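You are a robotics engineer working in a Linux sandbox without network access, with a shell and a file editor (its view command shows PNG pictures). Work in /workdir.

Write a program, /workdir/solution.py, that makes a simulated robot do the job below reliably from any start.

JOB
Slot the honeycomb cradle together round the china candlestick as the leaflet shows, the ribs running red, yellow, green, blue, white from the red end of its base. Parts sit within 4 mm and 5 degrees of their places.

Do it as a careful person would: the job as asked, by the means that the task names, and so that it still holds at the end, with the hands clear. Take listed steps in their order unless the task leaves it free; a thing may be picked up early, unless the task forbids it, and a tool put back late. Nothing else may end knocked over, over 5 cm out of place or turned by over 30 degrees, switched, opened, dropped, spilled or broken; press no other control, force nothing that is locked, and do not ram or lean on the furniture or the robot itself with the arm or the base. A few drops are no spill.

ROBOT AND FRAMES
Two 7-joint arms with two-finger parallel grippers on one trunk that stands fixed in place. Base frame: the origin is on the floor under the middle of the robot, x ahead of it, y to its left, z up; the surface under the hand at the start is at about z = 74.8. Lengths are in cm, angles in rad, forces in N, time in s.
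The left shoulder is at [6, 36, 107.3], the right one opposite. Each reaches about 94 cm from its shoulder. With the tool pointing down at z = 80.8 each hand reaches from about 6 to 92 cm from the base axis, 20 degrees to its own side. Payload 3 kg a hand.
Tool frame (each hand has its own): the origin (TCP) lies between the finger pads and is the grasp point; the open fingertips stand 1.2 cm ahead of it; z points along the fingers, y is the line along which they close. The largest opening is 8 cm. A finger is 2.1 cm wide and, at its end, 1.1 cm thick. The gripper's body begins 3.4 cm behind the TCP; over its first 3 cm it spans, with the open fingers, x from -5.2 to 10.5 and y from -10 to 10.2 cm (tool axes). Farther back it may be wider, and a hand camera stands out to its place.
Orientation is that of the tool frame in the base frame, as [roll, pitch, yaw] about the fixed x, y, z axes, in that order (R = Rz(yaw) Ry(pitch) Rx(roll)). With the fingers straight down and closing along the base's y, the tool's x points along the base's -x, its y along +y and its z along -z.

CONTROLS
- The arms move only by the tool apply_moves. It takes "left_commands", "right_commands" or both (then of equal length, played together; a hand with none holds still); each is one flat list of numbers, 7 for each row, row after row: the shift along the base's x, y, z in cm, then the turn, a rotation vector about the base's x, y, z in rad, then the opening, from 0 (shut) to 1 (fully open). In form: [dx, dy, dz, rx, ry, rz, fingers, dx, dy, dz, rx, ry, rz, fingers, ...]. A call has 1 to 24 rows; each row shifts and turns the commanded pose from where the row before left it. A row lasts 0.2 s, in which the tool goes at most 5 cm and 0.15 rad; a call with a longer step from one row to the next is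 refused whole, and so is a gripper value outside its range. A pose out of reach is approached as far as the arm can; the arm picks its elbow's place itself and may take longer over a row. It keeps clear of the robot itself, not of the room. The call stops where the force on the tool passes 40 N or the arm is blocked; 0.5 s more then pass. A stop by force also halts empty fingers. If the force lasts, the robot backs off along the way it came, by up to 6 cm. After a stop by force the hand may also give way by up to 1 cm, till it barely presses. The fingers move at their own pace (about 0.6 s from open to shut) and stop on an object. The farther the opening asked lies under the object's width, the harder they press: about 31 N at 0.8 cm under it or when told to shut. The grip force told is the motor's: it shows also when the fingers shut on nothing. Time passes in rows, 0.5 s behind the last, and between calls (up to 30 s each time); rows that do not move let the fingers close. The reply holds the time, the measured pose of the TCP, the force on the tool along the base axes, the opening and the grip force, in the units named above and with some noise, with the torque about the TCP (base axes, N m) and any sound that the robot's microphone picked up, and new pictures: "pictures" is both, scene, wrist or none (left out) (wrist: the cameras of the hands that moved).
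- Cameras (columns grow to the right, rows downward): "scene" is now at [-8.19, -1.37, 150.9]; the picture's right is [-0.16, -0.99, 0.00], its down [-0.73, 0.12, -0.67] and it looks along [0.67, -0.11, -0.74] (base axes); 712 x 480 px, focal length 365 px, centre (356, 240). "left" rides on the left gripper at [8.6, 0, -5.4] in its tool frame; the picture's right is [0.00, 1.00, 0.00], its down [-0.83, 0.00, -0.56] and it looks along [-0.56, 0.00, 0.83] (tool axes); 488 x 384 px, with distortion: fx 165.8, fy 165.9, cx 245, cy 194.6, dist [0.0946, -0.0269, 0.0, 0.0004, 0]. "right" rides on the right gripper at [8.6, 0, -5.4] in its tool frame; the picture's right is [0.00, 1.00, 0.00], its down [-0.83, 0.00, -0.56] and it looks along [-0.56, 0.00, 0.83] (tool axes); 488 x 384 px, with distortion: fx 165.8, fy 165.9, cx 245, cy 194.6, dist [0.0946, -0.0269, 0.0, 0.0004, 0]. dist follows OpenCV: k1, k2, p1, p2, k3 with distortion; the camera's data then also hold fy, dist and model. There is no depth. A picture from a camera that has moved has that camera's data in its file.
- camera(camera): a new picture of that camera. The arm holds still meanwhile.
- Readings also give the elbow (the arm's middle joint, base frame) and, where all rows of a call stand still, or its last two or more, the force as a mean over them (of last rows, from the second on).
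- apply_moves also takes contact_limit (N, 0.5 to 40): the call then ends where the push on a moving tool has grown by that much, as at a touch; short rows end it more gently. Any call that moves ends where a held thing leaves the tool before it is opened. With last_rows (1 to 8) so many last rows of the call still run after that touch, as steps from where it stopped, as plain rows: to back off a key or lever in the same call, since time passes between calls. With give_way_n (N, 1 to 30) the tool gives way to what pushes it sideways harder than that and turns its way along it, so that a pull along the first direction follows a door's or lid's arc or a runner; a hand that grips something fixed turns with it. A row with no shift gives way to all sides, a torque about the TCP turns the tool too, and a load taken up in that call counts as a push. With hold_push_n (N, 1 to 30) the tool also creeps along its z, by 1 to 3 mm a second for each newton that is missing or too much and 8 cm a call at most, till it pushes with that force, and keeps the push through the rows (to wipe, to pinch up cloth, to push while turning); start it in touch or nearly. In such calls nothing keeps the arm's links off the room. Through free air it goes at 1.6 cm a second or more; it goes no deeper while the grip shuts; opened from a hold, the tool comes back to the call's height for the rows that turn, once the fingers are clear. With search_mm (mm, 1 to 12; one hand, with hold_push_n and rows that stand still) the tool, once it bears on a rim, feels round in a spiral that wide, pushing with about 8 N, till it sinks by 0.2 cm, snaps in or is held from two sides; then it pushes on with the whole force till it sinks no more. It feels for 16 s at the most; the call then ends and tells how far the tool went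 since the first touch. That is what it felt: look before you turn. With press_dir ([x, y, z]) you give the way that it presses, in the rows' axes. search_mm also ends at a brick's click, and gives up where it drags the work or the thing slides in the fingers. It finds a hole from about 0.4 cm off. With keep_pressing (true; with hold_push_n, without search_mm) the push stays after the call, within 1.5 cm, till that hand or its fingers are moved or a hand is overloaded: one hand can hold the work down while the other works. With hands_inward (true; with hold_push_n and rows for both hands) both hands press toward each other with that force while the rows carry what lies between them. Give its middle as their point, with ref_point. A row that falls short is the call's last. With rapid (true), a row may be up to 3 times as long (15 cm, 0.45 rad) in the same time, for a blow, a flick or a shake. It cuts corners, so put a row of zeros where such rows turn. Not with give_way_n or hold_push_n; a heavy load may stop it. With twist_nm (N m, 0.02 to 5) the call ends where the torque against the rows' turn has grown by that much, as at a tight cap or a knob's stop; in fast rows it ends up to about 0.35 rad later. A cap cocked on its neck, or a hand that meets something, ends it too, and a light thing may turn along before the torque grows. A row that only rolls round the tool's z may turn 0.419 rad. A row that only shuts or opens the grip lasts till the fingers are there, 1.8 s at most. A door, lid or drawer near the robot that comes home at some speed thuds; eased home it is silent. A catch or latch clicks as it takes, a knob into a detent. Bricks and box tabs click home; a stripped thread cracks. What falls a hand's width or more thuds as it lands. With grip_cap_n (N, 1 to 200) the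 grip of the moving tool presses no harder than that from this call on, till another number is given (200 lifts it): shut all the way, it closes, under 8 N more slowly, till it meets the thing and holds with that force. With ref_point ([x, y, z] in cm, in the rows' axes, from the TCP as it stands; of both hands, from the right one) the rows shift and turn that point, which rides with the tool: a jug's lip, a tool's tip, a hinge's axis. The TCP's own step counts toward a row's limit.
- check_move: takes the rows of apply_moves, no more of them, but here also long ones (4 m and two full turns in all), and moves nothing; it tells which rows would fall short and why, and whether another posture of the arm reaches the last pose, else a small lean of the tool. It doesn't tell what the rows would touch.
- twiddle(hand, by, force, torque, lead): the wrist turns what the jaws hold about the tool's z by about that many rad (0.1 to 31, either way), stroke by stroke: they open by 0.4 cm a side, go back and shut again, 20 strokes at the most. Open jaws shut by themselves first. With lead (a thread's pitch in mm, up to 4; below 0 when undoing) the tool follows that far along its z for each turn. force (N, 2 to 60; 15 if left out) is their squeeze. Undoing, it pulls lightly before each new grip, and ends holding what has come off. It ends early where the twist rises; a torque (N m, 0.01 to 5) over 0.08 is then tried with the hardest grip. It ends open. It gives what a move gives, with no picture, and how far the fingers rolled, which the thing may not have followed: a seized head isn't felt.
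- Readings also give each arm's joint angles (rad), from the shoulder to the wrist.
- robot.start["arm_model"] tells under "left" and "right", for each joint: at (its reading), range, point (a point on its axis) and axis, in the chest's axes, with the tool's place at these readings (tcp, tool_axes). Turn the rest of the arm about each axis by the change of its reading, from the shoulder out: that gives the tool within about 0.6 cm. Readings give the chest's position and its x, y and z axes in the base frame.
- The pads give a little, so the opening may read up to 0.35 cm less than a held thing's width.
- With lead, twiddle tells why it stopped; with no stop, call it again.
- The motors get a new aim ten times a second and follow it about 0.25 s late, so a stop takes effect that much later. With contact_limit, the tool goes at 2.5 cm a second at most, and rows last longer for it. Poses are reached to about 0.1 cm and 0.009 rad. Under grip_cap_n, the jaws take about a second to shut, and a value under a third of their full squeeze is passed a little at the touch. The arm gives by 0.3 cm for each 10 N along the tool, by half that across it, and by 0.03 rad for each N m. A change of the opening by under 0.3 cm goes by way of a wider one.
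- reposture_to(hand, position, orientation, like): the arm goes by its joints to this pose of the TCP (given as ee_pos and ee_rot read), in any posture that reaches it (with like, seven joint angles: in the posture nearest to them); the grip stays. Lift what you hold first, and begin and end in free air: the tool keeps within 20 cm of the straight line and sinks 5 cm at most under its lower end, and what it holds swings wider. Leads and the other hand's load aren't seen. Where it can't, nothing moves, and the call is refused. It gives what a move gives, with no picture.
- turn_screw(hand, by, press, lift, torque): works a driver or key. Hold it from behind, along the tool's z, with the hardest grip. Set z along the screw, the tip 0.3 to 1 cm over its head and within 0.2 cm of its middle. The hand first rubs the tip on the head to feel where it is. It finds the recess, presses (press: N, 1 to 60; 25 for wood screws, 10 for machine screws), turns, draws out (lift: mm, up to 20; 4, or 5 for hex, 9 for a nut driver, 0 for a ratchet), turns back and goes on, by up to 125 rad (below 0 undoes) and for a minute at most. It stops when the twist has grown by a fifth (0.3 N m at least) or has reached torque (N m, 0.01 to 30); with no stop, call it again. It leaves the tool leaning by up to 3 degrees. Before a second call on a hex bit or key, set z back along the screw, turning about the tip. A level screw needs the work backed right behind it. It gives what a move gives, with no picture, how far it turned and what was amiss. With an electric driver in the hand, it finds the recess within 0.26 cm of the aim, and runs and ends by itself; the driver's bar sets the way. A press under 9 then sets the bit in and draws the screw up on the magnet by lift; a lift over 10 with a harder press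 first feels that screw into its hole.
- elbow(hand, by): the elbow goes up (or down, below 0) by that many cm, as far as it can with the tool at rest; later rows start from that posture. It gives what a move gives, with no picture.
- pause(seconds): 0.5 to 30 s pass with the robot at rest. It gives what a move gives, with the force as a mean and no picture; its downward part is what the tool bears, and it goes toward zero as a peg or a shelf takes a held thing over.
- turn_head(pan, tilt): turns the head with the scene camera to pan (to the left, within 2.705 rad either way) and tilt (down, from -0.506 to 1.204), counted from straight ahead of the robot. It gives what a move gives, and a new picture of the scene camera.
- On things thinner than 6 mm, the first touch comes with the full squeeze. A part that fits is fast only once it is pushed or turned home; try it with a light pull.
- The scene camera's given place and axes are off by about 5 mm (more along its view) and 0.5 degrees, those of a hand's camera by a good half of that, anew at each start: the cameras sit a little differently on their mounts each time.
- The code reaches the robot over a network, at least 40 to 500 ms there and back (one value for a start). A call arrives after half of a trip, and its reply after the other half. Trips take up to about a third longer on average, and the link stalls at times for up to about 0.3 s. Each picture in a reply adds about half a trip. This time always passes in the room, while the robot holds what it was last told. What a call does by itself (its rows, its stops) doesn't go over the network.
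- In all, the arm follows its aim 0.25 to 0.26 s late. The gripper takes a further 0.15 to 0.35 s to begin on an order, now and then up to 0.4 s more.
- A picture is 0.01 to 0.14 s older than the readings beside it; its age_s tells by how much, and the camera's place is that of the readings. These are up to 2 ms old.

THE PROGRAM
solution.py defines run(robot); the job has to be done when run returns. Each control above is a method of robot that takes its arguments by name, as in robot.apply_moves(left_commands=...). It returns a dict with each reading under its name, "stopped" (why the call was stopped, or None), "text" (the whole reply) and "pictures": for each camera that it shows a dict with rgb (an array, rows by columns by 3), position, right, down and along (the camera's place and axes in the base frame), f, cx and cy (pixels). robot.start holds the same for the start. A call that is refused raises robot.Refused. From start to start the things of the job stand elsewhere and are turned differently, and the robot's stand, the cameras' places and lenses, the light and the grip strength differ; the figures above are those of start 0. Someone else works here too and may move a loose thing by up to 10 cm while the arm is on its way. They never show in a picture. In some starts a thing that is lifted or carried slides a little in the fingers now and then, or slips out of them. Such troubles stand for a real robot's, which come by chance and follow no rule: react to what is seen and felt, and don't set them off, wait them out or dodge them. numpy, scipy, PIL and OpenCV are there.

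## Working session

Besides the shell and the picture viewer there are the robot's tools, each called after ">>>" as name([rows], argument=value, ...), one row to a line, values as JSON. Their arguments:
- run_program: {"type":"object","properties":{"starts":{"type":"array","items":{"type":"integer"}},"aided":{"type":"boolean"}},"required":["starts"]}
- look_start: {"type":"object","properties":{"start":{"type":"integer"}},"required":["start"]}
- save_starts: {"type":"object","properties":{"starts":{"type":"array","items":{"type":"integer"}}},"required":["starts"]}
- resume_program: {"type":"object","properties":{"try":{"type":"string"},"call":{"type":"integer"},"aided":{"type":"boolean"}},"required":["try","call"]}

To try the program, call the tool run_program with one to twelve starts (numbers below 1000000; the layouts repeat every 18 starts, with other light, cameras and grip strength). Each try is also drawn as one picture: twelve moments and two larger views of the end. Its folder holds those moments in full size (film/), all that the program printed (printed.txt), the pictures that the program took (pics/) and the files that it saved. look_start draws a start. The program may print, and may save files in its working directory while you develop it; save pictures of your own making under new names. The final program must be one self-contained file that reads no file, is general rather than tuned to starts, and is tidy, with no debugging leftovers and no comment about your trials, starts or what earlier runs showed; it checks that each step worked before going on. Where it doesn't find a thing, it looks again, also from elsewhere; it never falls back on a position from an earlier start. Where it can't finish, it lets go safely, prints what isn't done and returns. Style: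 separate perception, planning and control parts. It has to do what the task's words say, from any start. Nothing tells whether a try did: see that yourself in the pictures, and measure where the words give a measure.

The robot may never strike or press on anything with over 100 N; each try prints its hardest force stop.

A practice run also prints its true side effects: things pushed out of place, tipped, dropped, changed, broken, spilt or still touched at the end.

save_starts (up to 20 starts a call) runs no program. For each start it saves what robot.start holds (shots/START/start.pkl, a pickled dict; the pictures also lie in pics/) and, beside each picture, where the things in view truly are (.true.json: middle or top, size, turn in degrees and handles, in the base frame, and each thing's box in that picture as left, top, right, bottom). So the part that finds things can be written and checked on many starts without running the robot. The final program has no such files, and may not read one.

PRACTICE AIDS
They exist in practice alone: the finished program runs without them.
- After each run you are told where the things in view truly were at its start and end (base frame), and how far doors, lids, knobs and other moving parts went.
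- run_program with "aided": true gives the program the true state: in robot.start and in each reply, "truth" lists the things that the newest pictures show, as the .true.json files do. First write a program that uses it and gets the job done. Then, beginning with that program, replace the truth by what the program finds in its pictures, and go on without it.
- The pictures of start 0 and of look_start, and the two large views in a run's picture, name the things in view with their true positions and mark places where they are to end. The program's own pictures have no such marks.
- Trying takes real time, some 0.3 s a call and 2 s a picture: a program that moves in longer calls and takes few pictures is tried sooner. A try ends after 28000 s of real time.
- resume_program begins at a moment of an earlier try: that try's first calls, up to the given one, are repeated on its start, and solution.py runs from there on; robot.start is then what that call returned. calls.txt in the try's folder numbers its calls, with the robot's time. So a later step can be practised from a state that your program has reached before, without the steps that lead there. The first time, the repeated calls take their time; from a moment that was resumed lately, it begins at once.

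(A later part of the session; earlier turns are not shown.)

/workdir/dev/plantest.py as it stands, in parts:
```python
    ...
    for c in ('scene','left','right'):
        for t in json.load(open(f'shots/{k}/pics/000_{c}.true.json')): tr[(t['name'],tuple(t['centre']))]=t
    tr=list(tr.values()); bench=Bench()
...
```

```bash
cd /workdir && sed -i "s/true.json'))/true.json'))['things']/" dev/plantest.py && time python3 dev/plantest.py 1 3 0 6 8 11
```

```text
START 1 [68.3, -14.5, 76.3] 15
   side wall left of 74 at [-6.75  0.    8.95] z [ 0.  0. -1.] yaw -90 -90 lean [-6.98 -0.  ] [-2.5 -0. ] cost 8.9 str 69.3 70.4 t 2.9 0.1 (3, np.float64(90.3))
   side wall left of 24 at [-2.25  0.    8.4 ] z [ 0.  0. -1.] yaw -90 -90 lean [-12.89  -0.  ] [0. 0.] cost 6.9 str 70.9 66.1 t 2.2 0.1 (3, np.float64(96.3))
   red lower rib left of 32 at [-7.25  0.    4.9 ] z [ 0.57  0.   -0.82] yaw -180 -180 lean [0. 0.] [0. 0.] cost 7.8 str 43.4 53.3 t 1.3 0.1 (3, np.float64(93.3))
   yellow lower rib left of 132 at [-7.25  0.    4.9 ] z [ 0.57  0.   -0.82] yaw -180 -180 lean [0. 0.] [0. 0.] cost 7.8 str 39.8 56.3 t 1.2 0.2 (3, np.float64(93.3))
   green lower rib right of 286 at [-7.25  0.    4.2 ] z [ 0.57  0.   -0.82] yaw 180 180 lean [0. 0.] [0. 0.] cost 6.1 str 53.8 43.1 t 2.2 0.2 (3, np.float64(93.3))
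   blue lower rib right of 132 at [-7.25  0.    4.9 ] z [ 0.57  0.   -0.82] yaw 180 180 lean [0. 0.] [0. 0.] cost 7.9 str 60.7 41.3 t 1.6 0.2 (3, np.float64(93.3))
   white lower rib right of 288 at [-7.25  0.    4.2 ] z [ 0.57  0.   -0.82] yaw 180 180 lean [0. 0.] [0. 0.] cost 6.2 str 58.4 40.3 t 1.4 0.2 (3, np.float64(93.3))
   candlestick right of 2 at [0.2 0.  0.5] z [-0.  0. -1.] yaw 90 90 lean [0. 0.] [0. 0.] cost 2.5 str 67.4 57.2 t 0.0 0.2 (3, np.float64(93.3))
   red upper rib right of 44 at [0.   0.   4.95] z [ 0.  0. -1.] yaw 0 0 lean [0. 0.] [0. 0.] cost 3.7 str 52.3 60.6 t 2.3 0.1 (3, np.float64(93.3))
   yellow upper rib right of 350 at [0.   0.   4.95] z [ 0.  0. -1.] yaw 0 0 lean [0. 0.] [0. 0.] cost 3.7 str 53.6 58.7 t 2.3 0.1 (3, np.float64(93.3))
   green upper rib right of 330 at [0.   0.   4.95] z [ 0.  0. -1.] yaw 0 0 lean [0. 0.] [0. 0.] cost 3.7 str 52.6 57.1 t 2.4 0.2 (3, np.float64(93.3))
   blue upper rib right of 290 at [-7.25  0.    4.4 ] z [ 0.37  0.   -0.93] yaw 180 180 lean [0. 0.] [0. 0.] cost 5.3 str 39.3 42.4 t 3.5 0.1 (3, np.float64(93.3))
   white upper rib right of 936 at [0.  0.  4.4] z [ 0.  0. -1.] yaw 0 0 lean [0. 0.] [0. 0.] cost 2.2 str 53.1 54.7 t 4.3 0.2 (3, np.float64(93.3))
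   top rail left of 12 at [-5.5  0.   3.7] z [ 0.17  0.   -0.98] yaw -90 -90 lean [0. 0.] [0. 0.] cost 7.5 str 66.7 68.4 t 2.7 0.1 (3, np.float64(93.3))
   top rail left of 29 at [-2.6  0.   2.8] z [ 0.  0. -1.] yaw -90 -90 lean [0. 0.] [0. 0.] cost 4.8 str 71.2 67.6 t 2.0 0.1 (3, np.float64(93.3))
START 3 [58.3, 0.5, 76.3] 15
   side wall left of 889 at [-2.25  0.    8.95] z [ 0.  0. -1.] yaw -90 -90 lean [0. 0.] [0. 0.] cost 4.4 str 61.1 57.5 t 6.3 0.1 (3, np.float64(90.3))
   side wall left of 1188 at [-2.25  0.    8.4 ] z [ 0.  0. -1.] yaw -90 -90 lean [0. 0.] [0. 0.] cost 2.8 str 64.3 49.1 t 5.7 0.2 (3, np.float64(96.3))
   red lower rib left of 64 at [-7.25  0.    4.9 ] z [ 0.57  0.   -0.82] yaw -180 -180 lean [0. 0.] [0. 0.] cost 7.2 str 29.9 36.9 t 1.6 0.1 (3, np.float64(93.3))
   yellow lower rib left of 104 at [-7.25  0.    4.9 ] z [ 0.57  0.   -0.82] yaw -180 -180 lean [0. 0.] [0. 0.] cost 7.4 str 28.8 39.4 t 1.8 0.1 (3, np.float64(93.3))
   green lower rib left of 339 at [-7.25  0.    4.2 ] z [ 0.57  0.   -0.82] yaw -180 -180 lean [0. 0.] [0. 0.] cost 5.7 str 31.0 42.5 t 2.0 0.1 (3, np.float64(93.3))
   blue lower rib left of 160 at [-7.25  0.    4.9 ] z [ 0.57  0.   -0.82] yaw -180 -180 lean [0. 0.] [0. 0.] cost 7.5 str 28.9 45.4 t 2.1 0.2 (3, np.float64(93.3))
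   white lower rib left of 464 at [-7.25  0.    4.2 ] z [ 0.57  0.   -0.82] yaw -180 -180 lean [0. 0.] [0. 0.] cost 5.8 str 29.7 48.8 t 2.8 0.1 (3, np.float64(93.3))
   candlestick right of 1 at [0.2 0.  0.5] z [-0.  0. -1.] yaw 90 90 lean [0. 0.] [0. 0.] cost 2.3 str 57.9 55.1 t 0.0 0.1 (3, np.float64(93.3))
   red upper rib right of 108 at [0.   0.   4.95] z [ 0.  0. -1.] yaw 0 0 lean [0. 0.] [0. 0.] cost 3.6 str 43.5 60.5 t 3.7 0.1 (3, np.float64(93.3))
   yellow upper rib right of 466 at [0.   0.   4.95] z [ 0.  0. -1.] yaw 0 0 lean [0. 0.] [0. 0.] cost 3.5 str 42.3 57.7 t 3.0 0.1 (3, np.float64(93.3))
   green upper rib right of 670 at [0.   0.   4.95] z [ 0.  0. -1.] yaw 0 0 lean [0. 0.] [0. 0.] cost 3.4 str 42.9 55.0 t 3.9 0.1 (3, np.float64(93.3))
   blue upper rib right of 716 at [-7.25  0.    4.4 ] z [ 0.37  0.   -0.93] yaw 180 180 lean [0. 0.] [0. 0.] cost 4.9 str 32.4 41.0 t 4.0 0.1 (3, np.float64(93.3))
   white upper rib right of 1466 at [0.  0.  4.4] z [ 0.  0. -1.] yaw 0 0 lean [0. 0.] [0. 0.] cost 1.9 str 42.6 50.3 t 4.8 0.1 (3, np.float64(93.3))
   top rail left of 262 at [5.5 0.  3.5] z [-0.17  0.   -0.98] yaw -174 -90 lean [0. 0.] [0. 0.] cost 6.2 str 38.9 62.2 t 3.2 0.2 (3, np.float64(93.3))
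   top rail left of 24 at [10.6   0.    3.35] z [-0.57  0.   -0.82] yaw -106 -90 lean [0. 0.] [0. 0.] cost 9.1 str 68.3 42.6 t 3.5 0.2 (3, np.float64(93.3))
START 0 [58.3, -9.5, 76.3] 15
   side wall left of 475 at [-2.25  0.    8.95] z [ 0.  0. -1.] yaw -90 -90 lean [0. 0.] [0. 0.] cost 4.6 str 62.9 63.0 t 5.0 0.1 (3, np.float64(90.3))
   side wall left of 840 at [-2.25  0.    8.4 ] z [ 0.  0. -1.] yaw -90 -90 lean [0. 0.] [0. 0.] cost 3.0 str 65.9 55.3 t 4.7 0.2 (3, np.float64(96.3))
   red lower rib left of 44 at [-7.25  0.    4.9 ] z [ 0.57  0.   -0.82] yaw -180 -180 lean [0. 0.] [0. 0.] cost 7.4 str 33.0 42.9 t 1.4 0.1 (3, np.float64(93.3))
   yellow lower rib left of 166 at [-7.25  0.    4.9 ] z [ 0.57  0.   -0.82] yaw -180 -180 lean [0. 0.] [0. 0.] cost 7.4 str 29.9 46.1 t 1.5 0.1 (3, np.float64(93.3))
   green lower rib left of 372 at [-7.25  0.    4.2 ] z [ 0.57  0.   -0.82] yaw -180 -180 lean [0. 0.] [0. 0.] cost 5.9 str 34.8 49.6 t 2.0 0.2 (3, np.float64(93.3))
   blue lower rib left of 186 at [-7.25  0.    4.9 ] z [ 0.57  0.   -0.82] yaw -180 -180 lean [0. 0.] [0. 0.] cost 7.6 str 30.7 52.9 t 2.2 0.1 (3, np.float64(93.3))
   white lower rib left of 422 at [-7.25  0.    4.2 ] z [ 0.57  0.   -0.82] yaw -180 -180 lean [0. 0.] [0. 0.] cost 6.0 str 32.1 56.7 t 1.8 0.1 (3, np.float64(93.3))
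   candlestick right of 1 at [0.2 0.  0.5] z [-0.  0. -1.] yaw 90 90 lean [0. 0.] [0. 0.] cost 2.1 str 57.2 50.0 t 0.0 0.2 (3, np.float64(93.3))
   red upper rib right of 96 at [0.   0.   4.95] z [ 0.  0. -1.] yaw 0 0 lean [0. 0.] [0. 0.] cost 3.4 str 42.3 54.4 t 3.1 0.2 (3, np.float64(93.3))
   yellow upper rib right of 542 at [0.   0.   4.95] z [ 0.  0. -1.] yaw 0 0 lean [0. 0.] [0. 0.] cost 3.4 str 43.0 52.0 t 3.5 0.1 (3, np.float64(93.3))
   green upper rib right of 576 at [0.   0.   4.95] z [ 0.  0. -1.] yaw 0 0 lean [0. 0.] [0. 0.] cost 3.3 str 42.3 49.8 t 4.9 0.1 (3, np.float64(93.3))
   blue upper rib right of 667 at [-7.25  0.    4.4 ] z [ 0.37  0.   -0.93] yaw 180 180 lean [0. 0.] [0. 0.] cost 4.8 str 30.2 35.4 t 5.7 0.2 (3, np.float64(93.3))
   white upper rib right of 1162 at [0.  0.  4.4] z [ 0.  0. -1.] yaw 0 0 lean [0. 0.] [0. 0.] cost 1.8 str 42.6 46.4 t 5.6 0.2 (3, np.float64(93.3))
   top rail left of 159 at [-2.6  0.   2.8] z [ 0.  0. -1.] yaw -90 -90 lean [0. 0.] [0. 0.] cost 3.6 str 60.4 61.0 t 5.1 0.2 (3, np.float64(93.3))
   top rail left of 24 at [10.6   0.    3.35] z [-0.17  0.   -0.98] yaw -74 -90 lean [-5.73 -1.75] [0. 0.] cost 9.6 str 70.5 49.8 t 2.5 0.3 (5, np.float64(93.3))
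START 6 [63.3, 0.5, 76.3] 15
   side wall left of 666 at [-2.25  0.    8.95] z [ 0.  0. -1.] yaw -90 -90 lean [0. 0.] [0. 0.] cost 4.6 str 66.1 61.8 t 6.3 0.1 (3, np.float64(90.3))
   side wall left of 794 at [-2.25  0.    8.4 ] z [ 0.  0. -1.] yaw -90 -90 lean [0. 0.] [0. 0.] cost 3.0 str 69.2 53.2 t 6.0 0.3 (3, np.float64(96.3))
   red lower rib left of 40 at [-7.25  0.    4.9 ] z [ 0.57  0.   -0.82] yaw -180 -180 lean [0. 0.] [0. 0.] cost 7.4 str 34.1 40.8 t 2.1 0.1 (3, np.float64(93.3))
   yellow lower rib left of 68 at [-7.25  0.    4.9 ] z [ 0.57  0.   -0.82] yaw -180 -180 lean [0. 0.] [0. 0.] cost 7.6 str 33.1 43.2 t 1.7 0.2 (3, np.float64(93.3))
   green lower rib left of 290 at [-7.25  0.    4.2 ] z [ 0.57  0.   -0.82] yaw -180 -180 lean [0. 0.] [0. 0.] cost 5.8 str 35.2 46.1 t 2.4 0.1 (3, np.float64(93.3))
   blue lower rib left of 108 at [-7.25  0.    4.9 ] z [ 0.57  0.   -0.82] yaw -180 -180 lean [0. 0.] [0. 0.] cost 7.6 str 33.3 48.8 t 1.9 0.2 (3, np.float64(93.3))
   white lower rib left of 332 at [-7.25  0.    4.2 ] z [ 0.57  0.   -0.82] yaw -180 -180 lean [0. 0.] [0. 0.] cost 6.0 str 33.9 52.0 t 2.4 0.1 (3, np.float64(93.3))
   candlestick right of 1 at [0.2 0.  0.5] z [-0.  0. -1.] yaw 90 90 lean [0. 0.] [0. 0.] cost 2.4 str 62.8 59.2 t 0.0 0.1 (3, np.float64(93.3))
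   red upper rib right of 84 at [0.   0.   4.95] z [ 0.  0. -1.] yaw 0 0 lean [0. 0.] [0. 0.] cost 3.7 str 48.3 64.4 t 3.4 0.1 (3, np.float64(93.3))
   yellow upper rib right of 318 at [0.   0.   4.95] z [ 0.  0. -1.] yaw 0 0 lean [0. 0.] [0. 0.] cost 3.7 str 47.2 61.7 t 2.9 0.1 (3, np.float64(93.3))
   green upper rib right of 542 at [0.   0.   4.95] z [ 0.  0. -1.] yaw 0 0 lean [0. 0.] [0. 0.] cost 3.6 str 47.8 59.1 t 4.4 0.1 (3, np.float64(93.3))
   blue upper rib right of 553 at [-7.25  0.    4.4 ] z [ 0.37  0.   -0.93] yaw 180 180 lean [0. 0.] [0. 0.] cost 5.1 str 36.8 44.9 t 5.2 0.2 (3, np.float64(93.3))
   white upper rib right of 1216 at [0.  0.  4.4] z [ 0.  0. -1.] yaw 0 0 lean [0. 0.] [0. 0.] cost 2.0 str 47.5 54.8 t 5.6 0.2 (3, np.float64(93.3))
   top rail left of 145 at [-2.6  0.   2.8] z [ 0.  0. -1.] yaw -90 -90 lean [0. 0.] [0. 0.] cost 3.9 str 60.5 59.7 t 3.9 0.2 (3, np.float64(93.3))
   top rail NONE
START 8 [58.3, -9.5, 76.3] 15
   side wall left of 475 at [-2.25  0.    8.95] z [ 0.  0. -1.] yaw -90 -90 lean [0. 0.] [0. 0.] cost 4.6 str 62.9 63.0 t 4.8 0.1 (3, np.float64(90.3))
   side wall left of 840 at [-2.25  0.    8.4 ] z [ 0.  0. -1.] yaw -90 -90 lean [0. 0.] [0. 0.] cost 3.0 str 65.9 55.3 t 5.6 0.3 (3, np.float64(96.3))
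   red lower rib left of 44 at [-7.25  0.    4.9 ] z [ 0.57  0.   -0.82] yaw -180 -180 lean [0. 0.] [0. 0.] cost 7.4 str 33.0 42.9 t 2.2 0.1 (3, np.float64(93.3))
   yellow lower rib left of 166 at [-7.25  0.    4.9 ] z [ 0.57  0.   -0.82] yaw -180 -180 lean [0. 0.] [0. 0.] cost 7.4 str 29.9 46.1 t 2.4 0.2 (3, np.float64(93.3))
   green lower rib left of 372 at [-7.25  0.    4.2 ] z [ 0.57  0.   -0.82] yaw -180 -180 lean [0. 0.] [0. 0.] cost 5.9 str 34.8 49.6 t 3.0 0.2 (3, np.float64(93.3))
   blue lower rib left of 186 at [-7.25  0.    4.9 ] z [ 0.57  0.   -0.82] yaw -180 -180 lean [0. 0.] [0. 0.] cost 7.6 str 30.7 52.9 t 2.7 0.2 (3, np.float64(93.3))
   white lower rib left of 422 at [-7.25  0.    4.2 ] z [ 0.57  0.   -0.82] yaw -180 -180 lean [0. 0.] [0. 0.] cost 6.0 str 32.1 56.7 t 2.5 0.2 (3, np.float64(93.3))
   candlestick right of 1 at [0.2 0.  0.5] z [-0.  0. -1.] yaw 90 90 lean [0. 0.] [0. 0.] cost 2.1 str 57.2 50.0 t 0.0 0.2 (3, np.float64(93.3))
   red upper rib right of 96 at [0.   0.   4.95] z [ 0.  0. -1.] yaw 0 0 lean [0. 0.] [0. 0.] cost 3.4 str 42.3 54.4 t 4.5 0.2 (3, np.float64(93.3))
   yellow upper rib right of 542 at [0.   0.   4.95] z [ 0.  0. -1.] yaw 0 0 lean [0. 0.] [0. 0.] cost 3.4 str 43.0 52.0 t 4.2 0.2 (3, np.float64(93.3))
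   green upper rib right of 576 at [0.   0.   4.95] z [ 0.  0. -1.] yaw 0 0 lean [0. 0.] [0. 0.] cost 3.3 str 42.3 49.8 t 5.2 0.2 (3, np.float64(93.3))
   blue upper rib right of 667 at [-7.25  0.    4.4 ] z [ 0.37  0.   -0.93] yaw 180 180 lean [0. 0.] [0. 0.] cost 4.8 str 30.2 35.4 t 6.4 0.2 (3, np.float64(93.3))
   white upper rib right of 1162 at [0.  0.  4.4] z [ 0.  0. -1.] yaw 0 0 lean [0. 0.] [0. 0.] cost 1.8 str 42.6 46.4 t 5.4 0.2 (3, np.float64(93.3))
   top rail left of 159 at [-2.6  0.   2.8] z [ 0.  0. -1.] yaw -90 -90 lean [0. 0.] [0. 0.] cost 3.6 str 60.4 61.0 t 3.9 0.2 (3, np.float64(93.3))
   top rail NONETraceback (most recent call last):
  File "/workdir/dev/plantest.py", line 9, in <module>
    g=[t for t in tr if t['name']=='cradle base'][0]['centre']; bench.cradle=shift(g[0],g[1],76.3)@turn('z',-90)
      ~~~~~~~~~~~~~~~~~~~~~~~~~~~~~~~~~~~~~~~~~~~^^^
IndexError: list index out of range

real	4m11.361s
user	4m7.733s
sys	0m0.147s
```

View /workdir/start0/pics/000_scene.png

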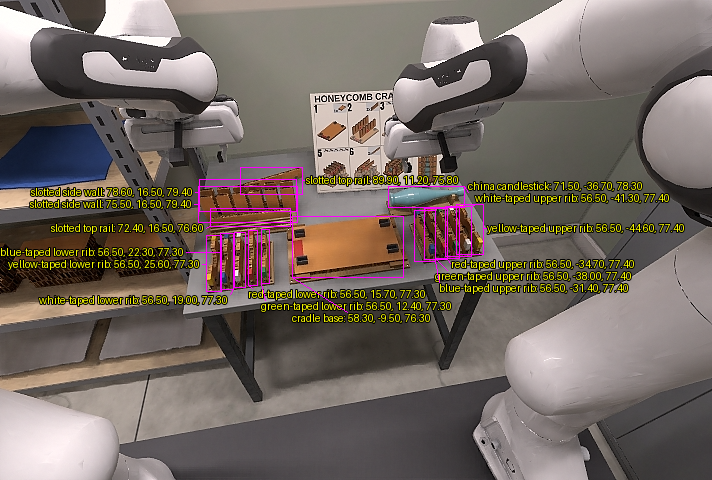

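>>> run_program(starts=[0,1,4,7,14,15], aided=true)

```text
start 0: the program ran to its end; ended at 512 s after 421 calls; force stops 0; side effects: none; picture: runs/007_start0/film.png
truly, at the start (base frame, cm): slotted side wall middle [75.5, 16.5, 79.4], turned -90.0 degrees; slotted top rail middle [89.9, 11.2, 75.8], turned 107.0 degrees; slotted side wall middle [78.6, 16.5, 79.4], turned -90.0 degrees; slotted top rail middle [72.4, 16.5, 76.6], turned -90.0 degrees; red-taped lower rib middle [56.5, 15.7, 77.3], turned 0.0 degrees; yellow-taped lower rib middle [56.5, 25.6, 77.3], turned 0.0 degrees; green-taped lower rib middle [56.5, 12.4, 77.3], turned 0.0 degrees; blue-taped lower rib middle [56.5, 22.3, 77.3], turned 0.0 degrees; white-taped lower rib middle [56.5, 19.0, 77.3], turned 0.0 degrees; red-taped upper rib middle [56.5, -34.7, 77.4], turned 0.0 degrees; yellow-taped upper rib middle [56.5, -44.6, 77.4], turned 0.0 degrees; green-taped upper rib middle [56.5, -38.0, 77.4], turned 0.0 degrees; blue-taped upper rib middle [56.5, -31.4, 77.4], turned 0.0 degrees; white-taped upper rib middle [56.5, -41.3, 77.4], turned 0.0 degrees; china candlestick middle [71.5, -36.7, 78.3], turned -9.0 degrees; cradle base middle [58.3, -9.5, 76.3], turned -90.0 degrees
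truly, at the end (base frame, cm): slotted side wall middle [63.3, -9.5, 80.9], turned -90.0 degrees; slotted top rail middle [55.5, -9.5, 81.9], turned 90.0 degrees; slotted side wall middle [53.3, -9.5, 80.9], turned -90.0 degrees; slotted top rail middle [61.1, -9.4, 81.9], turned -90.0 degrees; red-taped lower rib middle [58.3, -0.5, 78.8], turned 0.0 degrees; yellow-taped lower rib middle [58.3, -5.0, 78.8], turned 0.0 degrees; green-taped lower rib middle [58.3, -9.5, 78.8], turned 0.0 degrees; blue-taped lower rib middle [58.4, -14.0, 78.8], turned 0.0 degrees; white-taped lower rib middle [58.4, -18.5, 78.8], turned 0.0 degrees; red-taped upper rib middle [56.5, -34.7, 77.4], turned 0.0 degrees; yellow-taped upper rib middle [56.5, -44.6, 77.4], turned 0.0 degrees; green-taped upper rib middle [56.5, -38.0, 77.4], turned 0.0 degrees; blue-taped upper rib middle [56.5, -31.4, 77.4], turned 0.0 degrees; white-taped upper rib middle [56.5, -41.3, 77.4], turned 0.0 degrees; china candlestick middle [71.5, -36.7, 78.3], turned -9.0 degrees; cradle base middle [58.3, -9.5, 76.3], turned -90.0 degrees































































































































































































































































































































































































































































































































































































































































































































































































































































































































































































































































































































































































































































































































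


































































































































































































































































































































































































































































































































































































































































































































































































































































































































































































































































































































































































 [('top rail', np.float64(4.2)), ('top rail', np.float64(4.2))] 9

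start 1: the program ran to its end; ended at 633 s after 426 calls; force stops 1, the hardest at 49 N; side effects: none; picture: runs/007_start1/film.png
truly, at the start (base frame, cm): slotted side wall middle [85.5, 11.5, 79.4], turned -90.0 degrees; slotted top rail middle [79.3, 11.5, 76.6], turned -90.0 degrees; slotted side wall middle [88.6, 11.5, 79.4], turned -90.0 degrees; slotted top rail middle [82.4, 11.5, 76.6], turned -90.0 degrees; red-taped lower rib middle [66.5, 10.7, 77.3], turned 0.0 degrees; yellow-taped lower rib middle [66.5, 20.6, 77.3], turned 0.0 degrees; green-taped lower rib middle [66.5, 7.4, 77.3], turned 0.0 degrees; blue-taped lower rib middle [66.5, 17.3, 77.3], turned 0.0 degrees; white-taped lower rib middle [66.5, 14.0, 77.3], turned 0.0 degrees; red-taped upper rib middle [66.5, -39.7, 77.4], turned 0.0 degrees; yellow-taped upper rib middle [66.5, -49.6, 77.4], turned 0.0 degrees; green-taped upper rib middle [66.5, -43.0, 77.4], turned 0.0 degrees; blue-taped upper rib middle [66.5, -36.4, 77.4], turned 0.0 degrees; white-taped upper rib middle [66.5, -46.3, 77.4], turned 0.0 degrees; china candlestick middle [81.5, -41.7, 78.3], turned -9.0 degrees; cradle base middle [68.3, -14.5, 76.3], turned -90.0 degrees
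truly, at the end (base frame, cm): slotted side wall middle [73.3, -14.5, 80.9], turned -90.0 degrees; slotted top rail middle [71.0, -14.6, 81.9], turned -90.0 degrees; slotted side wall middle [63.3, -14.5, 80.9], turned -90.0 degrees; slotted top rail middle [65.4, -14.6, 81.9], turned -89.0 degrees; red-taped lower rib middle [68.3, -5.6, 78.8], turned 0.0 degrees; yellow-taped lower rib middle [68.3, -10.1, 78.8], turned 0.0 degrees; green-taped lower rib middle [68.3, -14.6, 78.8], turned 0.0 degrees; blue-taped lower rib middle [68.3, -19.1, 78.8], turned 0.0 degrees; white-taped lower rib middle [68.3, -23.5, 78.8], turned 0.0 degrees; red-taped upper rib middle [66.5, -39.7, 77.4], turned 0.0 degrees; yellow-taped upper rib middle [66.5, -49.6, 77.4], turned 0.0 degrees; green-taped upper rib middle [66.5, -43.0, 77.4], turned 0.0 degrees; blue-taped upper rib middle [66.5, -36.4, 77.4], turned 0.0 degrees; white-taped upper rib middle [66.5, -46.3, 77.4], turned 0.0 degrees; china candlestick middle [81.5, -41.7, 78.3], turned -9.0 degrees; cradle base middle [68.3, -14.6, 76.3], turned -90.0 degrees























































































































































































































































































































































































































































































































































































































































































































































































































































































































































































































































































































































































































































































































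










































































































































































































































































































































































































































































































































































































































































































































































































































































































































































































































































































































































































 [('top rail', np.float64(4.2)), ('top rail', np.float64(4.2))] 9

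start 4: the program ran to its end; ended at 486 s after 423 calls; force stops 0; side effects: none; picture: runs/007_start4/film.png
truly, at the start (base frame, cm): slotted side wall middle [85.5, 21.5, 79.4], turned -90.0 degrees; slotted top rail middle [79.3, 21.5, 76.6], turned -90.0 degrees; slotted side wall middle [88.6, 21.5, 79.4], turned -90.0 degrees; slotted top rail middle [82.4, 21.5, 76.6], turned -90.0 degrees; red-taped lower rib middle [66.5, 20.7, 77.3], turned 0.0 degrees; yellow-taped lower rib middle [66.5, 30.6, 77.3], turned 0.0 degrees; green-taped lower rib middle [66.5, 17.4, 77.3], turned 0.0 degrees; blue-taped lower rib middle [66.5, 27.3, 77.3], turned 0.0 degrees; white-taped lower rib middle [66.5, 24.0, 77.3], turned 0.0 degrees; red-taped upper rib middle [66.5, -29.7, 77.4], turned 0.0 degrees; yellow-taped upper rib middle [66.5, -39.6, 77.4], turned 0.0 degrees; green-taped upper rib middle [66.5, -33.0, 77.4], turned 0.0 degrees; blue-taped upper rib middle [66.5, -26.4, 77.4], turned 0.0 degrees; white-taped upper rib middle [66.5, -36.3, 77.4], turned 0.0 degrees; china candlestick middle [81.5, -31.7, 78.3], turned -9.0 degrees; cradle base middle [68.3, -4.5, 76.3], turned -90.0 degrees
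truly, at the end (base frame, cm): slotted side wall middle [73.4, -4.5, 80.9], turned -90.0 degrees; slotted top rail middle [71.2, -4.5, 81.9], turned -90.0 degrees; slotted side wall middle [63.4, -4.5, 80.9], turned -90.0 degrees; slotted top rail middle [65.5, -4.5, 81.9], turned -90.0 degrees; red-taped lower rib middle [68.4, 4.5, 78.8], turned 0.0 degrees; yellow-taped lower rib middle [68.4, 0.0, 78.8], turned 0.0 degrees; green-taped lower rib middle [68.4, -4.5, 78.8], turned 0.0 degrees; blue-taped lower rib middle [68.4, -9.0, 78.8], turned 0.0 degrees; white-taped lower rib middle [68.4, -13.5, 78.8], turned 0.0 degrees; red-taped upper rib middle [66.5, -29.7, 77.4], turned 0.0 degrees; yellow-taped upper rib middle [66.5, -39.6, 77.4], turned 0.0 degrees; green-taped upper rib middle [66.5, -33.0, 77.4], turned 0.0 degrees; blue-taped upper rib middle [66.5, -26.4, 77.4], turned 0.0 degrees; white-taped upper rib middle [66.5, -36.3, 77.4], turned 0.0 degrees; china candlestick middle [81.5, -31.7, 78.3], turned -9.0 degrees; cradle base middle [68.4, -4.5, 76.3], turned -90.0 degrees

































































































































































































































































































































































































































































































































































































































































































































































































































































































































































































































































































































































































































































































































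
























































































































































































































































































































































































































































































































































































































































































































































































































































































































































































































































































































































 [('yellow lower rib', np.float64(0.28)), ('top rail', np.float64(4.2)), ('top rail', np.float64(4.2))] 9

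start 7: the program ran to its end; ended at 592 s after 416 calls; force stops 1, the hardest at 48 N; side effects: none; picture: runs/007_start7/film.png
truly, at the start (base frame, cm): slotted side wall middle [85.6, 16.5, 79.4], turned -90.0 degrees; slotted top rail middle [79.4, 16.5, 76.6], turned -90.0 degrees; slotted side wall middle [88.7, 16.5, 79.4], turned -90.0 degrees; slotted top rail middle [82.5, 16.5, 76.6], turned -90.0 degrees; red-taped lower rib middle [66.5, 15.7, 77.3], turned 0.0 degrees; yellow-taped lower rib middle [66.5, 25.6, 77.3], turned 0.0 degrees; green-taped lower rib middle [66.5, 12.4, 77.3], turned 0.0 degrees; blue-taped lower rib middle [66.5, 22.3, 77.3], turned 0.0 degrees; white-taped lower rib middle [66.5, 19.0, 77.3], turned 0.0 degrees; red-taped upper rib middle [66.5, -34.7, 77.4], turned 0.0 degrees; yellow-taped upper rib middle [66.5, -44.6, 77.4], turned 0.0 degrees; green-taped upper rib middle [66.5, -38.0, 77.4], turned 0.0 degrees; blue-taped upper rib middle [66.5, -31.4, 77.4], turned 0.0 degrees; white-taped upper rib middle [66.5, -41.3, 77.4], turned 0.0 degrees; china candlestick middle [81.5, -36.7, 78.3], turned -9.0 degrees; cradle base middle [68.3, -9.5, 76.3], turned -90.0 degrees
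truly, at the end (base frame, cm): slotted side wall middle [73.2, -9.6, 80.9], turned -90.0 degrees; slotted top rail middle [70.9, -9.5, 81.9], turned -90.0 degrees; slotted side wall middle [63.2, -9.6, 80.9], turned -90.0 degrees; slotted top rail middle [65.7, -9.5, 81.9], turned -90.0 degrees; red-taped lower rib middle [68.2, -0.6, 78.8], turned 0.0 degrees; yellow-taped lower rib middle [68.2, -5.1, 78.8], turned 0.0 degrees; green-taped lower rib middle [68.2, -9.6, 78.8], turned 0.0 degrees; blue-taped lower rib middle [68.2, -14.1, 78.8], turned 0.0 degrees; white-taped lower rib middle [68.2, -18.6, 78.8], turned 0.0 degrees; red-taped upper rib middle [66.5, -34.7, 77.4], turned 0.0 degrees; yellow-taped upper rib middle [66.5, -44.6, 77.4], turned 0.0 degrees; green-taped upper rib middle [66.5, -38.0, 77.4], turned 0.0 degrees; blue-taped upper rib middle [66.5, -31.4, 77.4], turned 0.0 degrees; white-taped upper rib middle [66.5, -41.3, 77.4], turned 0.0 degrees; china candlestick middle [81.5, -36.7, 78.3], turned -9.0 degrees; cradle base middle [68.2, -9.5, 76.3], turned -90.0 degrees






























































































































































































































































































































































































































































































































































































































































































































































































































































































































































































































































































































































































































































































































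



































































































































































































































































































































































































































































































































































































































































































































































































































































































































































































































































































































































































 [('top rail', np.float64(4.2)), ('top rail', np.float64(4.2))] 9

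start 14: the program ran to its end; ended at 561 s after 421 calls; force stops 0; side effects: none; picture: runs/007_start14/film.png
truly, at the start (base frame, cm): slotted side wall middle [80.6, 11.5, 79.4], turned -90.0 degrees; slotted top rail middle [74.4, 11.5, 76.6], turned -90.0 degrees; slotted side wall middle [83.7, 11.5, 79.4], turned -90.0 degrees; slotted top rail middle [77.5, 11.5, 76.6], turned -90.0 degrees; red-taped lower rib middle [61.5, 10.7, 77.3], turned 0.0 degrees; yellow-taped lower rib middle [61.5, 20.6, 77.3], turned 0.0 degrees; green-taped lower rib middle [61.5, 7.4, 77.3], turned 0.0 degrees; blue-taped lower rib middle [61.5, 17.3, 77.3], turned 0.0 degrees; white-taped lower rib middle [61.5, 14.0, 77.3], turned 0.0 degrees; red-taped upper rib middle [61.5, -39.7, 77.4], turned 0.0 degrees; yellow-taped upper rib middle [61.5, -49.6, 77.4], turned 0.0 degrees; green-taped upper rib middle [61.5, -43.0, 77.4], turned 0.0 degrees; blue-taped upper rib middle [61.5, -36.4, 77.4], turned 0.0 degrees; white-taped upper rib middle [61.5, -46.3, 77.4], turned 0.0 degrees; china candlestick middle [76.5, -41.7, 78.3], turned -9.0 degrees; cradle base middle [63.3, -14.5, 76.3], turned -90.0 degrees
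truly, at the end (base frame, cm): slotted side wall middle [68.3, -14.5, 80.9], turned -90.0 degrees; slotted top rail middle [66.0, -14.5, 81.9], turned -90.0 degrees; slotted side wall middle [58.3, -14.6, 80.9], turned -90.0 degrees; slotted top rail middle [60.5, -14.5, 81.9], turned -90.0 degrees; red-taped lower rib middle [63.2, -5.5, 78.8], turned 0.0 degrees; yellow-taped lower rib middle [63.3, -10.0, 78.8], turned 0.0 degrees; green-taped lower rib middle [63.3, -14.5, 78.8], turned 0.0 degrees; blue-taped lower rib middle [63.3, -19.0, 78.8], turned 0.0 degrees; white-taped lower rib middle [63.3, -23.5, 78.8], turned 0.0 degrees; red-taped upper rib middle [61.5, -39.7, 77.4], turned 0.0 degrees; yellow-taped upper rib middle [61.5, -49.6, 77.4], turned 0.0 degrees; green-taped upper rib middle [61.5, -43.0, 77.4], turned 0.0 degrees; blue-taped upper rib middle [61.5, -36.4, 77.4], turned 0.0 degrees; white-taped upper rib middle [61.5, -46.3, 77.4], turned 0.0 degrees; china candlestick middle [76.5, -41.7, 78.3], turned -9.0 degrees; cradle base middle [63.3, -14.5, 76.3], turned -90.0 degrees























































































































































































































































































































































































































































































































































































































































































































































































































































































































































































































































































































































































































































































































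










































































































































































































































































































































































































































































































































































































































































































































































































































































































































































































































































































































































































 [('top rail', np.float64(4.2)), ('top rail', np.float64(4.2))] 9

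start 15: the program ran to its end; ended at 610 s after 423 calls; force stops 0; side effects: none; picture: runs/007_start15/film.png
truly, at the start (base frame, cm): slotted side wall middle [80.5, 21.5, 79.4], turned -90.0 degrees; slotted top rail middle [74.3, 21.5, 76.6], turned -90.0 degrees; slotted side wall middle [83.6, 21.5, 79.4], turned -90.0 degrees; slotted top rail middle [77.4, 21.5, 76.6], turned -90.0 degrees; red-taped lower rib middle [61.5, 20.7, 77.3], turned 0.0 degrees; yellow-taped lower rib middle [61.5, 30.6, 77.3], turned 0.0 degrees; green-taped lower rib middle [61.5, 17.4, 77.3], turned 0.0 degrees; blue-taped lower rib middle [61.5, 27.3, 77.3], turned 0.0 degrees; white-taped lower rib middle [61.5, 24.0, 77.3], turned 0.0 degrees; red-taped upper rib middle [61.5, -29.7, 77.4], turned 0.0 degrees; yellow-taped upper rib middle [61.5, -39.6, 77.4], turned 0.0 degrees; green-taped upper rib middle [61.5, -33.0, 77.4], turned 0.0 degrees; blue-taped upper rib middle [61.5, -26.4, 77.4], turned 0.0 degrees; white-taped upper rib middle [61.5, -36.3, 77.4], turned 0.0 degrees; china candlestick middle [76.5, -31.7, 78.3], turned -9.0 degrees; cradle base middle [63.3, -4.5, 76.3], turned -90.0 degrees
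truly, at the end (base frame, cm): slotted side wall middle [68.3, -4.5, 80.9], turned -90.0 degrees; slotted top rail middle [66.1, -4.5, 81.9], turned -90.0 degrees; slotted side wall middle [58.3, -4.5, 80.9], turned -90.0 degrees; slotted top rail middle [60.4, -4.5, 81.9], turned -90.0 degrees; red-taped lower rib middle [63.2, 4.5, 78.8], turned 0.0 degrees; yellow-taped lower rib middle [63.3, 0.0, 78.8], turned 0.0 degrees; green-taped lower rib middle [63.3, -4.5, 78.8], turned 0.0 degrees; blue-taped lower rib middle [63.3, -9.0, 78.8], turned 0.0 degrees; white-taped lower rib middle [63.3, -13.5, 78.8], turned 0.0 degrees; red-taped upper rib middle [61.5, -29.7, 77.4], turned 0.0 degrees; yellow-taped upper rib middle [61.5, -39.6, 77.4], turned 0.0 degrees; green-taped upper rib middle [61.5, -33.0, 77.4], turned 0.0 degrees; blue-taped upper rib middle [61.5, -26.4, 77.4], turned 0.0 degrees; white-taped upper rib middle [61.5, -36.3, 77.4], turned 0.0 degrees; china candlestick middle [76.5, -31.7, 78.3], turned -9.0 degrees; cradle base middle [63.3, -4.5, 76.3], turned -90.0 degrees

































































































































































































































































































































































































































































































































































































































































































































































































































































































































































































































































































































































































































































































































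
































































































































































































































































































































































































































































































































































































































































































































































































































































































































































































































































































































































































 [('top rail', np.float64(4.2)), ('top rail', np.float64(4.2))] 9
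```

```bash
cd /workdir && for s in 0 1 4 7 14 15; do echo "## $s"; grep -E "parts$|!!!|NO |LOST|FALLEN|REFUSED|no route|stopped|Stopped" runs/007_start$s/printed.txt | cut -c1-220 | head -20; done
```

```text
## 0
15 parts
   hover side wall off [-0.01  0.2  -0.29] yaw -90.0 -90 tilt 2 z [78.0, 88.0] !!!
   in side wall off [-0.02  0.17 -0.3 ] yaw -90.0 -90 tilt 0 z [76.3, 85.5] !!!
  #78 115.5 l insert n7 [53.26, -7.29, 84.78] F [-0.3, -0.5, -0.1] [0.01, 0.01, 0.03] w 0.89 31.1 q [ 1.9 -0.2  0.7 -0.7] stopped in row 7 (left hand): the force on the tool changed by as much as was asked; the commanded
  #107 160.6 l insert n2 [51.05, -0.58, 81.16] F [-0.6, -0.4, -0.1] [0.01, 0.01, -0.03] w 0.92 30.3 q [ 2.2 -1.6  0.4 -0.9] stopped in row 2 (left hand): the force on the tool changed by as much as was asked; the command
  #137 209.7 l insert n2 [50.96, -4.98, 81.16] F [-0.4, 0.0, 0.4] [0.02, 0.01, 0.02] w 0.92 31.0 q [ 2.1 -1.5  0.4 -1. ] stopped in row 2 (left hand): the force on the tool changed by as much as was asked; the commanded 
  #164 252.1 l insert n24 [51.02, -9.56, 87.31] F [-0.4, 0.3, -0.8] [-0.02, -0.04, 0.01] w 0.94 30.9 q [ 2.  -1.2  0.4 -1.3] stopped in row 10 (left hand): the force on the tool changed by as much as was asked; the comma
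  #194 300.9 l insert n2 [51.07, -13.98, 81.19] F [0.0, -0.4, -0.6] [-0.02, 0.03, 0.0] w 0.89 30.5 q [ 1.9 -1.1  0.4 -1.3] stopped in row 2 (left hand): the force on the tool changed by as much as was asked; the commande
  #224 351.4 l insert n2 [50.99, -18.52, 80.74] F [0.9, -1.2, 0.9] [-0.03, -0.23, -0.08] w 0.9 31.0 q [ 1.7 -0.9  0.4 -1.4] stopped in row 2 (left hand): the force on the tool changed by as much as was asked; the command
   in white lower rib off [ 0.14  0.03 -0.33] yaw 0.0 0 tilt 0 z [76.3, 81.3] !!!
NO PLAN 1
NO PLAN 82
NO PLAN 460
NO PLAN 66
NO PLAN 258
NO PLAN 70
   hover top rail off [ 0.03 -0.05 -0.52] yaw -90.0 -90 tilt 0 z [86.8, 90.4] !!!
   in top rail off [ 0.02 -0.01 -0.55] yaw -90.0 -90 tilt 0 z [84.0, 87.6] !!!
   RESULT top rail off [ 0.   0.  -4.2] yaw -90.0 -90 tilt 0 z [80.1, 83.7] !!!
   RESULT top rail off [ 0.   0.  -4.2] yaw 90.0 -90 tilt 0 z [80.1, 83.7] !!!
## 1
15 parts
  #51 90.7 l insert n7 [72.91, -7.76, 85.26] F [0.8, 0.3, 0.5] [-0.03, 0.01, 0.0] w 0.91 35.7 q [ 0.9 -0.6  1.2 -0.8] stopped in row 7 (left hand): the force on the tool changed by as much as was asked; the commanded pos
  #71 126.6 l lift n5 [86.74, 13.73, 83.05] F [7.1, -1.2, -2.1] [0.05, 0.07, 0.03] w 0.92 36.4 q [ 0.8 -0.6  0.9 -1.1] stops so far: 1, the hardest at 49 N stopped in row 4 (left hand): the force on the tool passed its l
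  #77 137.3 l insert n7 [63.38, -12.33, 84.62] F [0.5, 0.1, 0.5] [0.03, 0.04, 0.0] w 0.92 35.8 q [ 1.3 -0.5  1.  -0.6] stops so far: 1, the hardest at 49 N stopped in row 7 (left hand): the force on the tool changed by a
  #104 187.7 l insert n2 [60.98, -5.54, 81.14] F [0.5, -0.9, 0.5] [0.01, -0.05, -0.05] w 0.89 36.3 q [ 1.8 -1.5  0.6 -1.3] stops so far: 1, the hardest at 49 N stopped in row 2 (left hand): the force on the tool changed 
  #134 243.9 l insert n2 [61.07, -10.06, 81.26] F [0.7, 0.1, 1.2] [-0.03, -0.02, -0.01] w 0.93 36.7 q [ 1.7 -1.4  0.6 -1.3] stops so far: 1, the hardest at 49 N stopped in row 2 (left hand): the force on the tool changed
  #163 300.8 l insert n24 [61.05, -14.47, 81.89] F [0.1, 0.3, -0.4] [0.03, 0.0, -0.02] w 0.89 36.3 q [ 1.6 -1.4  0.7 -1.4] stops so far: 1, the hardest at 49 N stopped in row 24 (left hand): the force on the tool changed
  #194 361.4 l insert n2 [60.92, -19.1, 81.31] F [-0.7, -0.8, 0.6] [-0.03, 0.0, -0.02] w 0.91 36.1 q [ 1.4 -1.3  0.7 -1.5] stops so far: 1, the hardest at 49 N stopped in row 2 (left hand): the force on the tool changed 
NO PLAN 2
NO PLAN 41
NO PLAN 348
NO PLAN 53
NO PLAN 96
NO PLAN 66
   lifted top rail off [-0.01  0.14 -0.22] yaw -90.0 -90 tilt 0 z [77.1, 80.7] !!!
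   hover top rail off [ 0.01  0.13 -0.22] yaw -90.0 -90 tilt 0 z [87.1, 90.7] !!!
   RESULT top rail off [-0.1 -0.1 -4.2] yaw -90.0 -90 tilt 0 z [80.1, 83.7] !!!
   RESULT top rail off [-0.1 -0.1 -4.2] yaw -89.0 -90 tilt 0 z [80.1, 83.7] !!!
## 4
15 parts
   hover side wall off [-0.05  0.09 -0.47] yaw -90.0 -90 tilt 3 z [77.5, 87.9] !!!
   in side wall off [-0.05 -0.13 -0.4 ] yaw -90.0 -90 tilt 0 z [76.3, 85.5] !!!
  #109 154.5 l insert n2 [61.06, 4.38, 81.19] F [-0.4, 0.5, -0.3] [0.0, 0.04, 0.0] w 0.92 20.8 q [ 2.  -1.6  0.2 -1.1] stopped in row 2 (left hand): the force on the tool changed by as much as was asked; the commanded po
  #137 199.4 l insert n2 [61.07, 0.16, 81.19] F [0.0, -0.5, 0.1] [-0.01, 0.0, -0.01] w 0.93 21.0 q [ 1.9 -1.6  0.4 -1.2] stopped in row 2 (left hand): the force on the tool changed by as much as was asked; the commanded 
   RESULT yellow lower rib off [0.2 0.2 0. ] yaw 0.0 0 tilt 0 z [76.3, 81.3] !!!
   hover green lower rib off [-0.16 -0.06 -0.34] yaw 0.0 0 tilt 2 z [85.7, 91.2] !!!
   in green lower rib off [-0.04  0.03 -0.27] yaw 0.0 0 tilt 1 z [76.3, 81.4] !!!
  #198 294.9 l insert n2 [61.04, -8.94, 81.25] F [-0.4, -0.4, 0.0] [-0.01, 0.06, 0.01] w 0.93 20.7 q [ 1.7 -1.4  0.5 -1.3] stopped in row 2 (left hand): the force on the tool changed by as much as was asked; the commande
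  #227 338.9 l insert n24 [61.17, -13.52, 87.32] F [0.7, 0.0, 0.4] [0.01, 0.0, -0.01] w 0.93 21.2 q [ 1.6 -1.2  0.6 -1.5] stopped in row 11 (left hand): the force on the tool changed by as much as was asked; the commande
NO PLAN 1
NO PLAN 45
NO PLAN 280
NO PLAN 41
NO PLAN 192
NO PLAN 55
   RESULT top rail off [ 0.1 -0.  -4.2] yaw -90.0 -90 tilt 0 z [80.1, 83.7] !!!
   RESULT top rail off [ 0.   0.  -4.2] yaw -90.0 -90 tilt 0 z [80.1, 83.7] !!!
## 7
15 parts
  #71 119.4 l lift n5 [86.79, 18.74, 83.1] F [4.8, -0.6, -0.3] [0.02, 0.02, 0.02] w 0.91 42.7 q [ 1.  -0.3  0.8 -1.2] stops so far: 1, the hardest at 48 N stopped in row 5 (left hand): the force on the tool passed its li
  #78 130.9 l insert n7 [63.2, -7.21, 84.68] F [0.7, 0.2, 0.8] [-0.06, -0.01, 0.01] w 0.91 42.7 q [ 1.5 -0.3  0.9 -0.8] stops so far: 1, the hardest at 48 N stopped in row 7 (left hand): the force on the tool changed by 
  #107 182.8 l insert n3 [60.96, -0.48, 81.28] F [-0.7, -0.6, 1.1] [-0.04, 0.02, -0.01] w 0.89 42.9 q [ 1.9 -1.4  0.3 -1.2] stops so far: 1, the hardest at 48 N stopped in row 3 (left hand): the force on the tool changed
  #136 237.0 l insert n24 [61.1, -4.94, 82.83] F [-0.8, -0.4, -0.2] [0.0, 0.01, -0.03] w 0.88 42.7 q [ 1.9 -1.   0.2 -1.5] stops so far: 1, the hardest at 48 N stopped in row 23 (left hand): the force on the tool changed
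  #195 346.0 l insert n2 [61.07, -14.03, 81.32] F [-0.4, 0.4, 0.4] [-0.02, 0.05, 0.01] w 0.89 43.5 q [ 1.6 -1.   0.5 -1.5] stops so far: 1, the hardest at 48 N stopped in row 2 (left hand): the force on the tool changed 
  #223 401.7 l insert n2 [61.0, -18.55, 80.56] F [0.1, 0.0, 1.0] [-0.03, 0.05, -0.01] w 0.89 43.7 q [ 1.4 -0.8  0.5 -1.6] stops so far: 1, the hardest at 48 N stopped in row 2 (left hand): the force on the tool changed b
NO PLAN 2
NO PLAN 41
NO PLAN 280
NO PLAN 53
NO PLAN 170
NO PLAN 55
   RESULT top rail off [-0.2  0.  -4.2] yaw -90.0 -90 tilt 0 z [80.1, 83.7] !!!
   RESULT top rail off [ 0.2  0.  -4.2] yaw -90.0 -90 tilt 0 z [80.1, 83.7] !!!
## 14
15 parts
  #78 124.5 l insert n7 [58.2, -12.34, 85.91] F [1.3, 1.0, 1.0] [-0.07, 0.01, -0.03] w 0.89 43.2 q [ 1.5 -0.3  0.9 -0.7] stopped in row 6 (left hand): the force on the tool changed by as much as was asked; the commanded 
  #136 223.3 l insert n2 [56.03, -10.04, 81.21] F [-0.7, -0.1, 0.4] [0.03, 0.01, 0.01] w 0.87 43.1 q [ 1.8 -1.2  0.4 -1.3] stopped in row 2 (left hand): the force on the tool changed by as much as was asked; the commande
  #166 274.8 l insert n24 [56.11, -14.65, 82.3] F [-1.2, -1.8, 0.4] [-0.05, 0.0, 0.02] w 0.91 43.0 q [ 1.7 -1.1  0.5 -1.4] stopped in row 23 (left hand): the force on the tool changed by as much as was asked; the command
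  #196 327.6 l insert n24 [55.94, -19.0, 82.64] F [-0.6, 0.3, -0.4] [0.05, -0.01, -0.01] w 0.91 43.1 q [ 1.6 -0.9  0.5 -1.5] stopped in row 24 (left hand): the force on the tool changed by as much as was asked; the comma
  #226 381.6 l insert n24 [56.21, -23.58, 82.2] F [0.3, -0.1, 0.0] [-0.01, -0.01, -0.01] w 0.9 42.8 q [ 1.4 -0.6  0.5 -1.6] stopped in row 23 (left hand): the force on the tool changed by as much as was asked; the comman
NO PLAN 2
NO PLAN 62
NO PLAN 421
NO PLAN 62
NO PLAN 172
NO PLAN 70
   RESULT top rail off [-0.1  0.  -4.2] yaw -90.0 -90 tilt 0 z [80.1, 83.7] !!!
   RESULT top rail off [ 0.   0.  -4.2] yaw -90.0 -90 tilt 0 z [80.1, 83.7] !!!
## 15
15 parts
  #50 84.9 l insert n7 [68.11, -2.19, 85.18] F [1.0, 0.4, 1.0] [-0.05, -0.09, -0.01] w 0.9 43.8 q [ 1.4 -0.2  0.9 -0.9] stopped in row 7 (left hand): the force on the tool changed by as much as was asked; the commanded p
  #77 131.4 l insert n7 [58.54, -2.33, 84.81] F [0.0, -0.5, -1.0] [0.0, 0.0, -0.03] w 0.91 44.0 q [ 1.8 -0.2  0.8 -0.8] stopped in row 7 (left hand): the force on the tool changed by as much as was asked; the commanded p
  #105 182.2 l insert n2 [55.98, 4.49, 81.11] F [-1.2, -0.3, 0.7] [-0.01, -0.03, -0.01] w 0.9 43.8 q [ 2.1 -1.7  0.3 -1. ] stopped in row 2 (left hand): the force on the tool changed by as much as was asked; the commande
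  #133 235.1 l insert n2 [56.06, -0.15, 81.21] F [-1.1, 0.9, 0.7] [0.05, -0.01, 0.0] w 0.88 44.3 q [ 2.  -1.5  0.3 -1.1] stopped in row 2 (left hand): the force on the tool changed by as much as was asked; the commanded 
  #163 291.2 l insert n3 [56.0, -4.41, 80.59] F [0.2, 0.7, 0.4] [-0.01, 0.01, 0.0] w 0.88 43.8 q [ 2.  -1.4  0.3 -1.1] stopped in row 3 (left hand): the force on the tool changed by as much as was asked; the commanded po
  #193 347.6 l insert n2 [55.91, -8.82, 81.15] F [-0.5, -0.1, 0.3] [0.01, -0.05, -0.05] w 0.85 44.1 q [ 1.9 -1.2  0.3 -1.3] stopped in row 2 (left hand): the force on the tool changed by as much as was asked; the command
   hover white lower rib off [-0.2  -0.06  0.17] yaw 0.0 0 tilt 1 z [86.5, 91.7] !!!
  #226 405.5 l insert n24 [56.42, -13.56, 87.17] F [0.5, 0.4, 0.0] [-0.02, 0.0, 0.02] w 0.91 44.5 q [ 1.8 -0.7  0.4 -1.6] stopped in row 13 (left hand): the force on the tool changed by as much as was asked; the commande
NO PLAN 1
NO PLAN 67
NO PLAN 355
NO PLAN 61
NO PLAN 226
NO PLAN 66
   RESULT top rail off [ 0.  -0.  -4.2] yaw -90.0 -90 tilt 0 z [80.1, 83.7] !!!
   RESULT top rail off [-0.1  0.  -4.2] yaw -90.0 -90 tilt 0 z [80.1, 83.7] !!!
```

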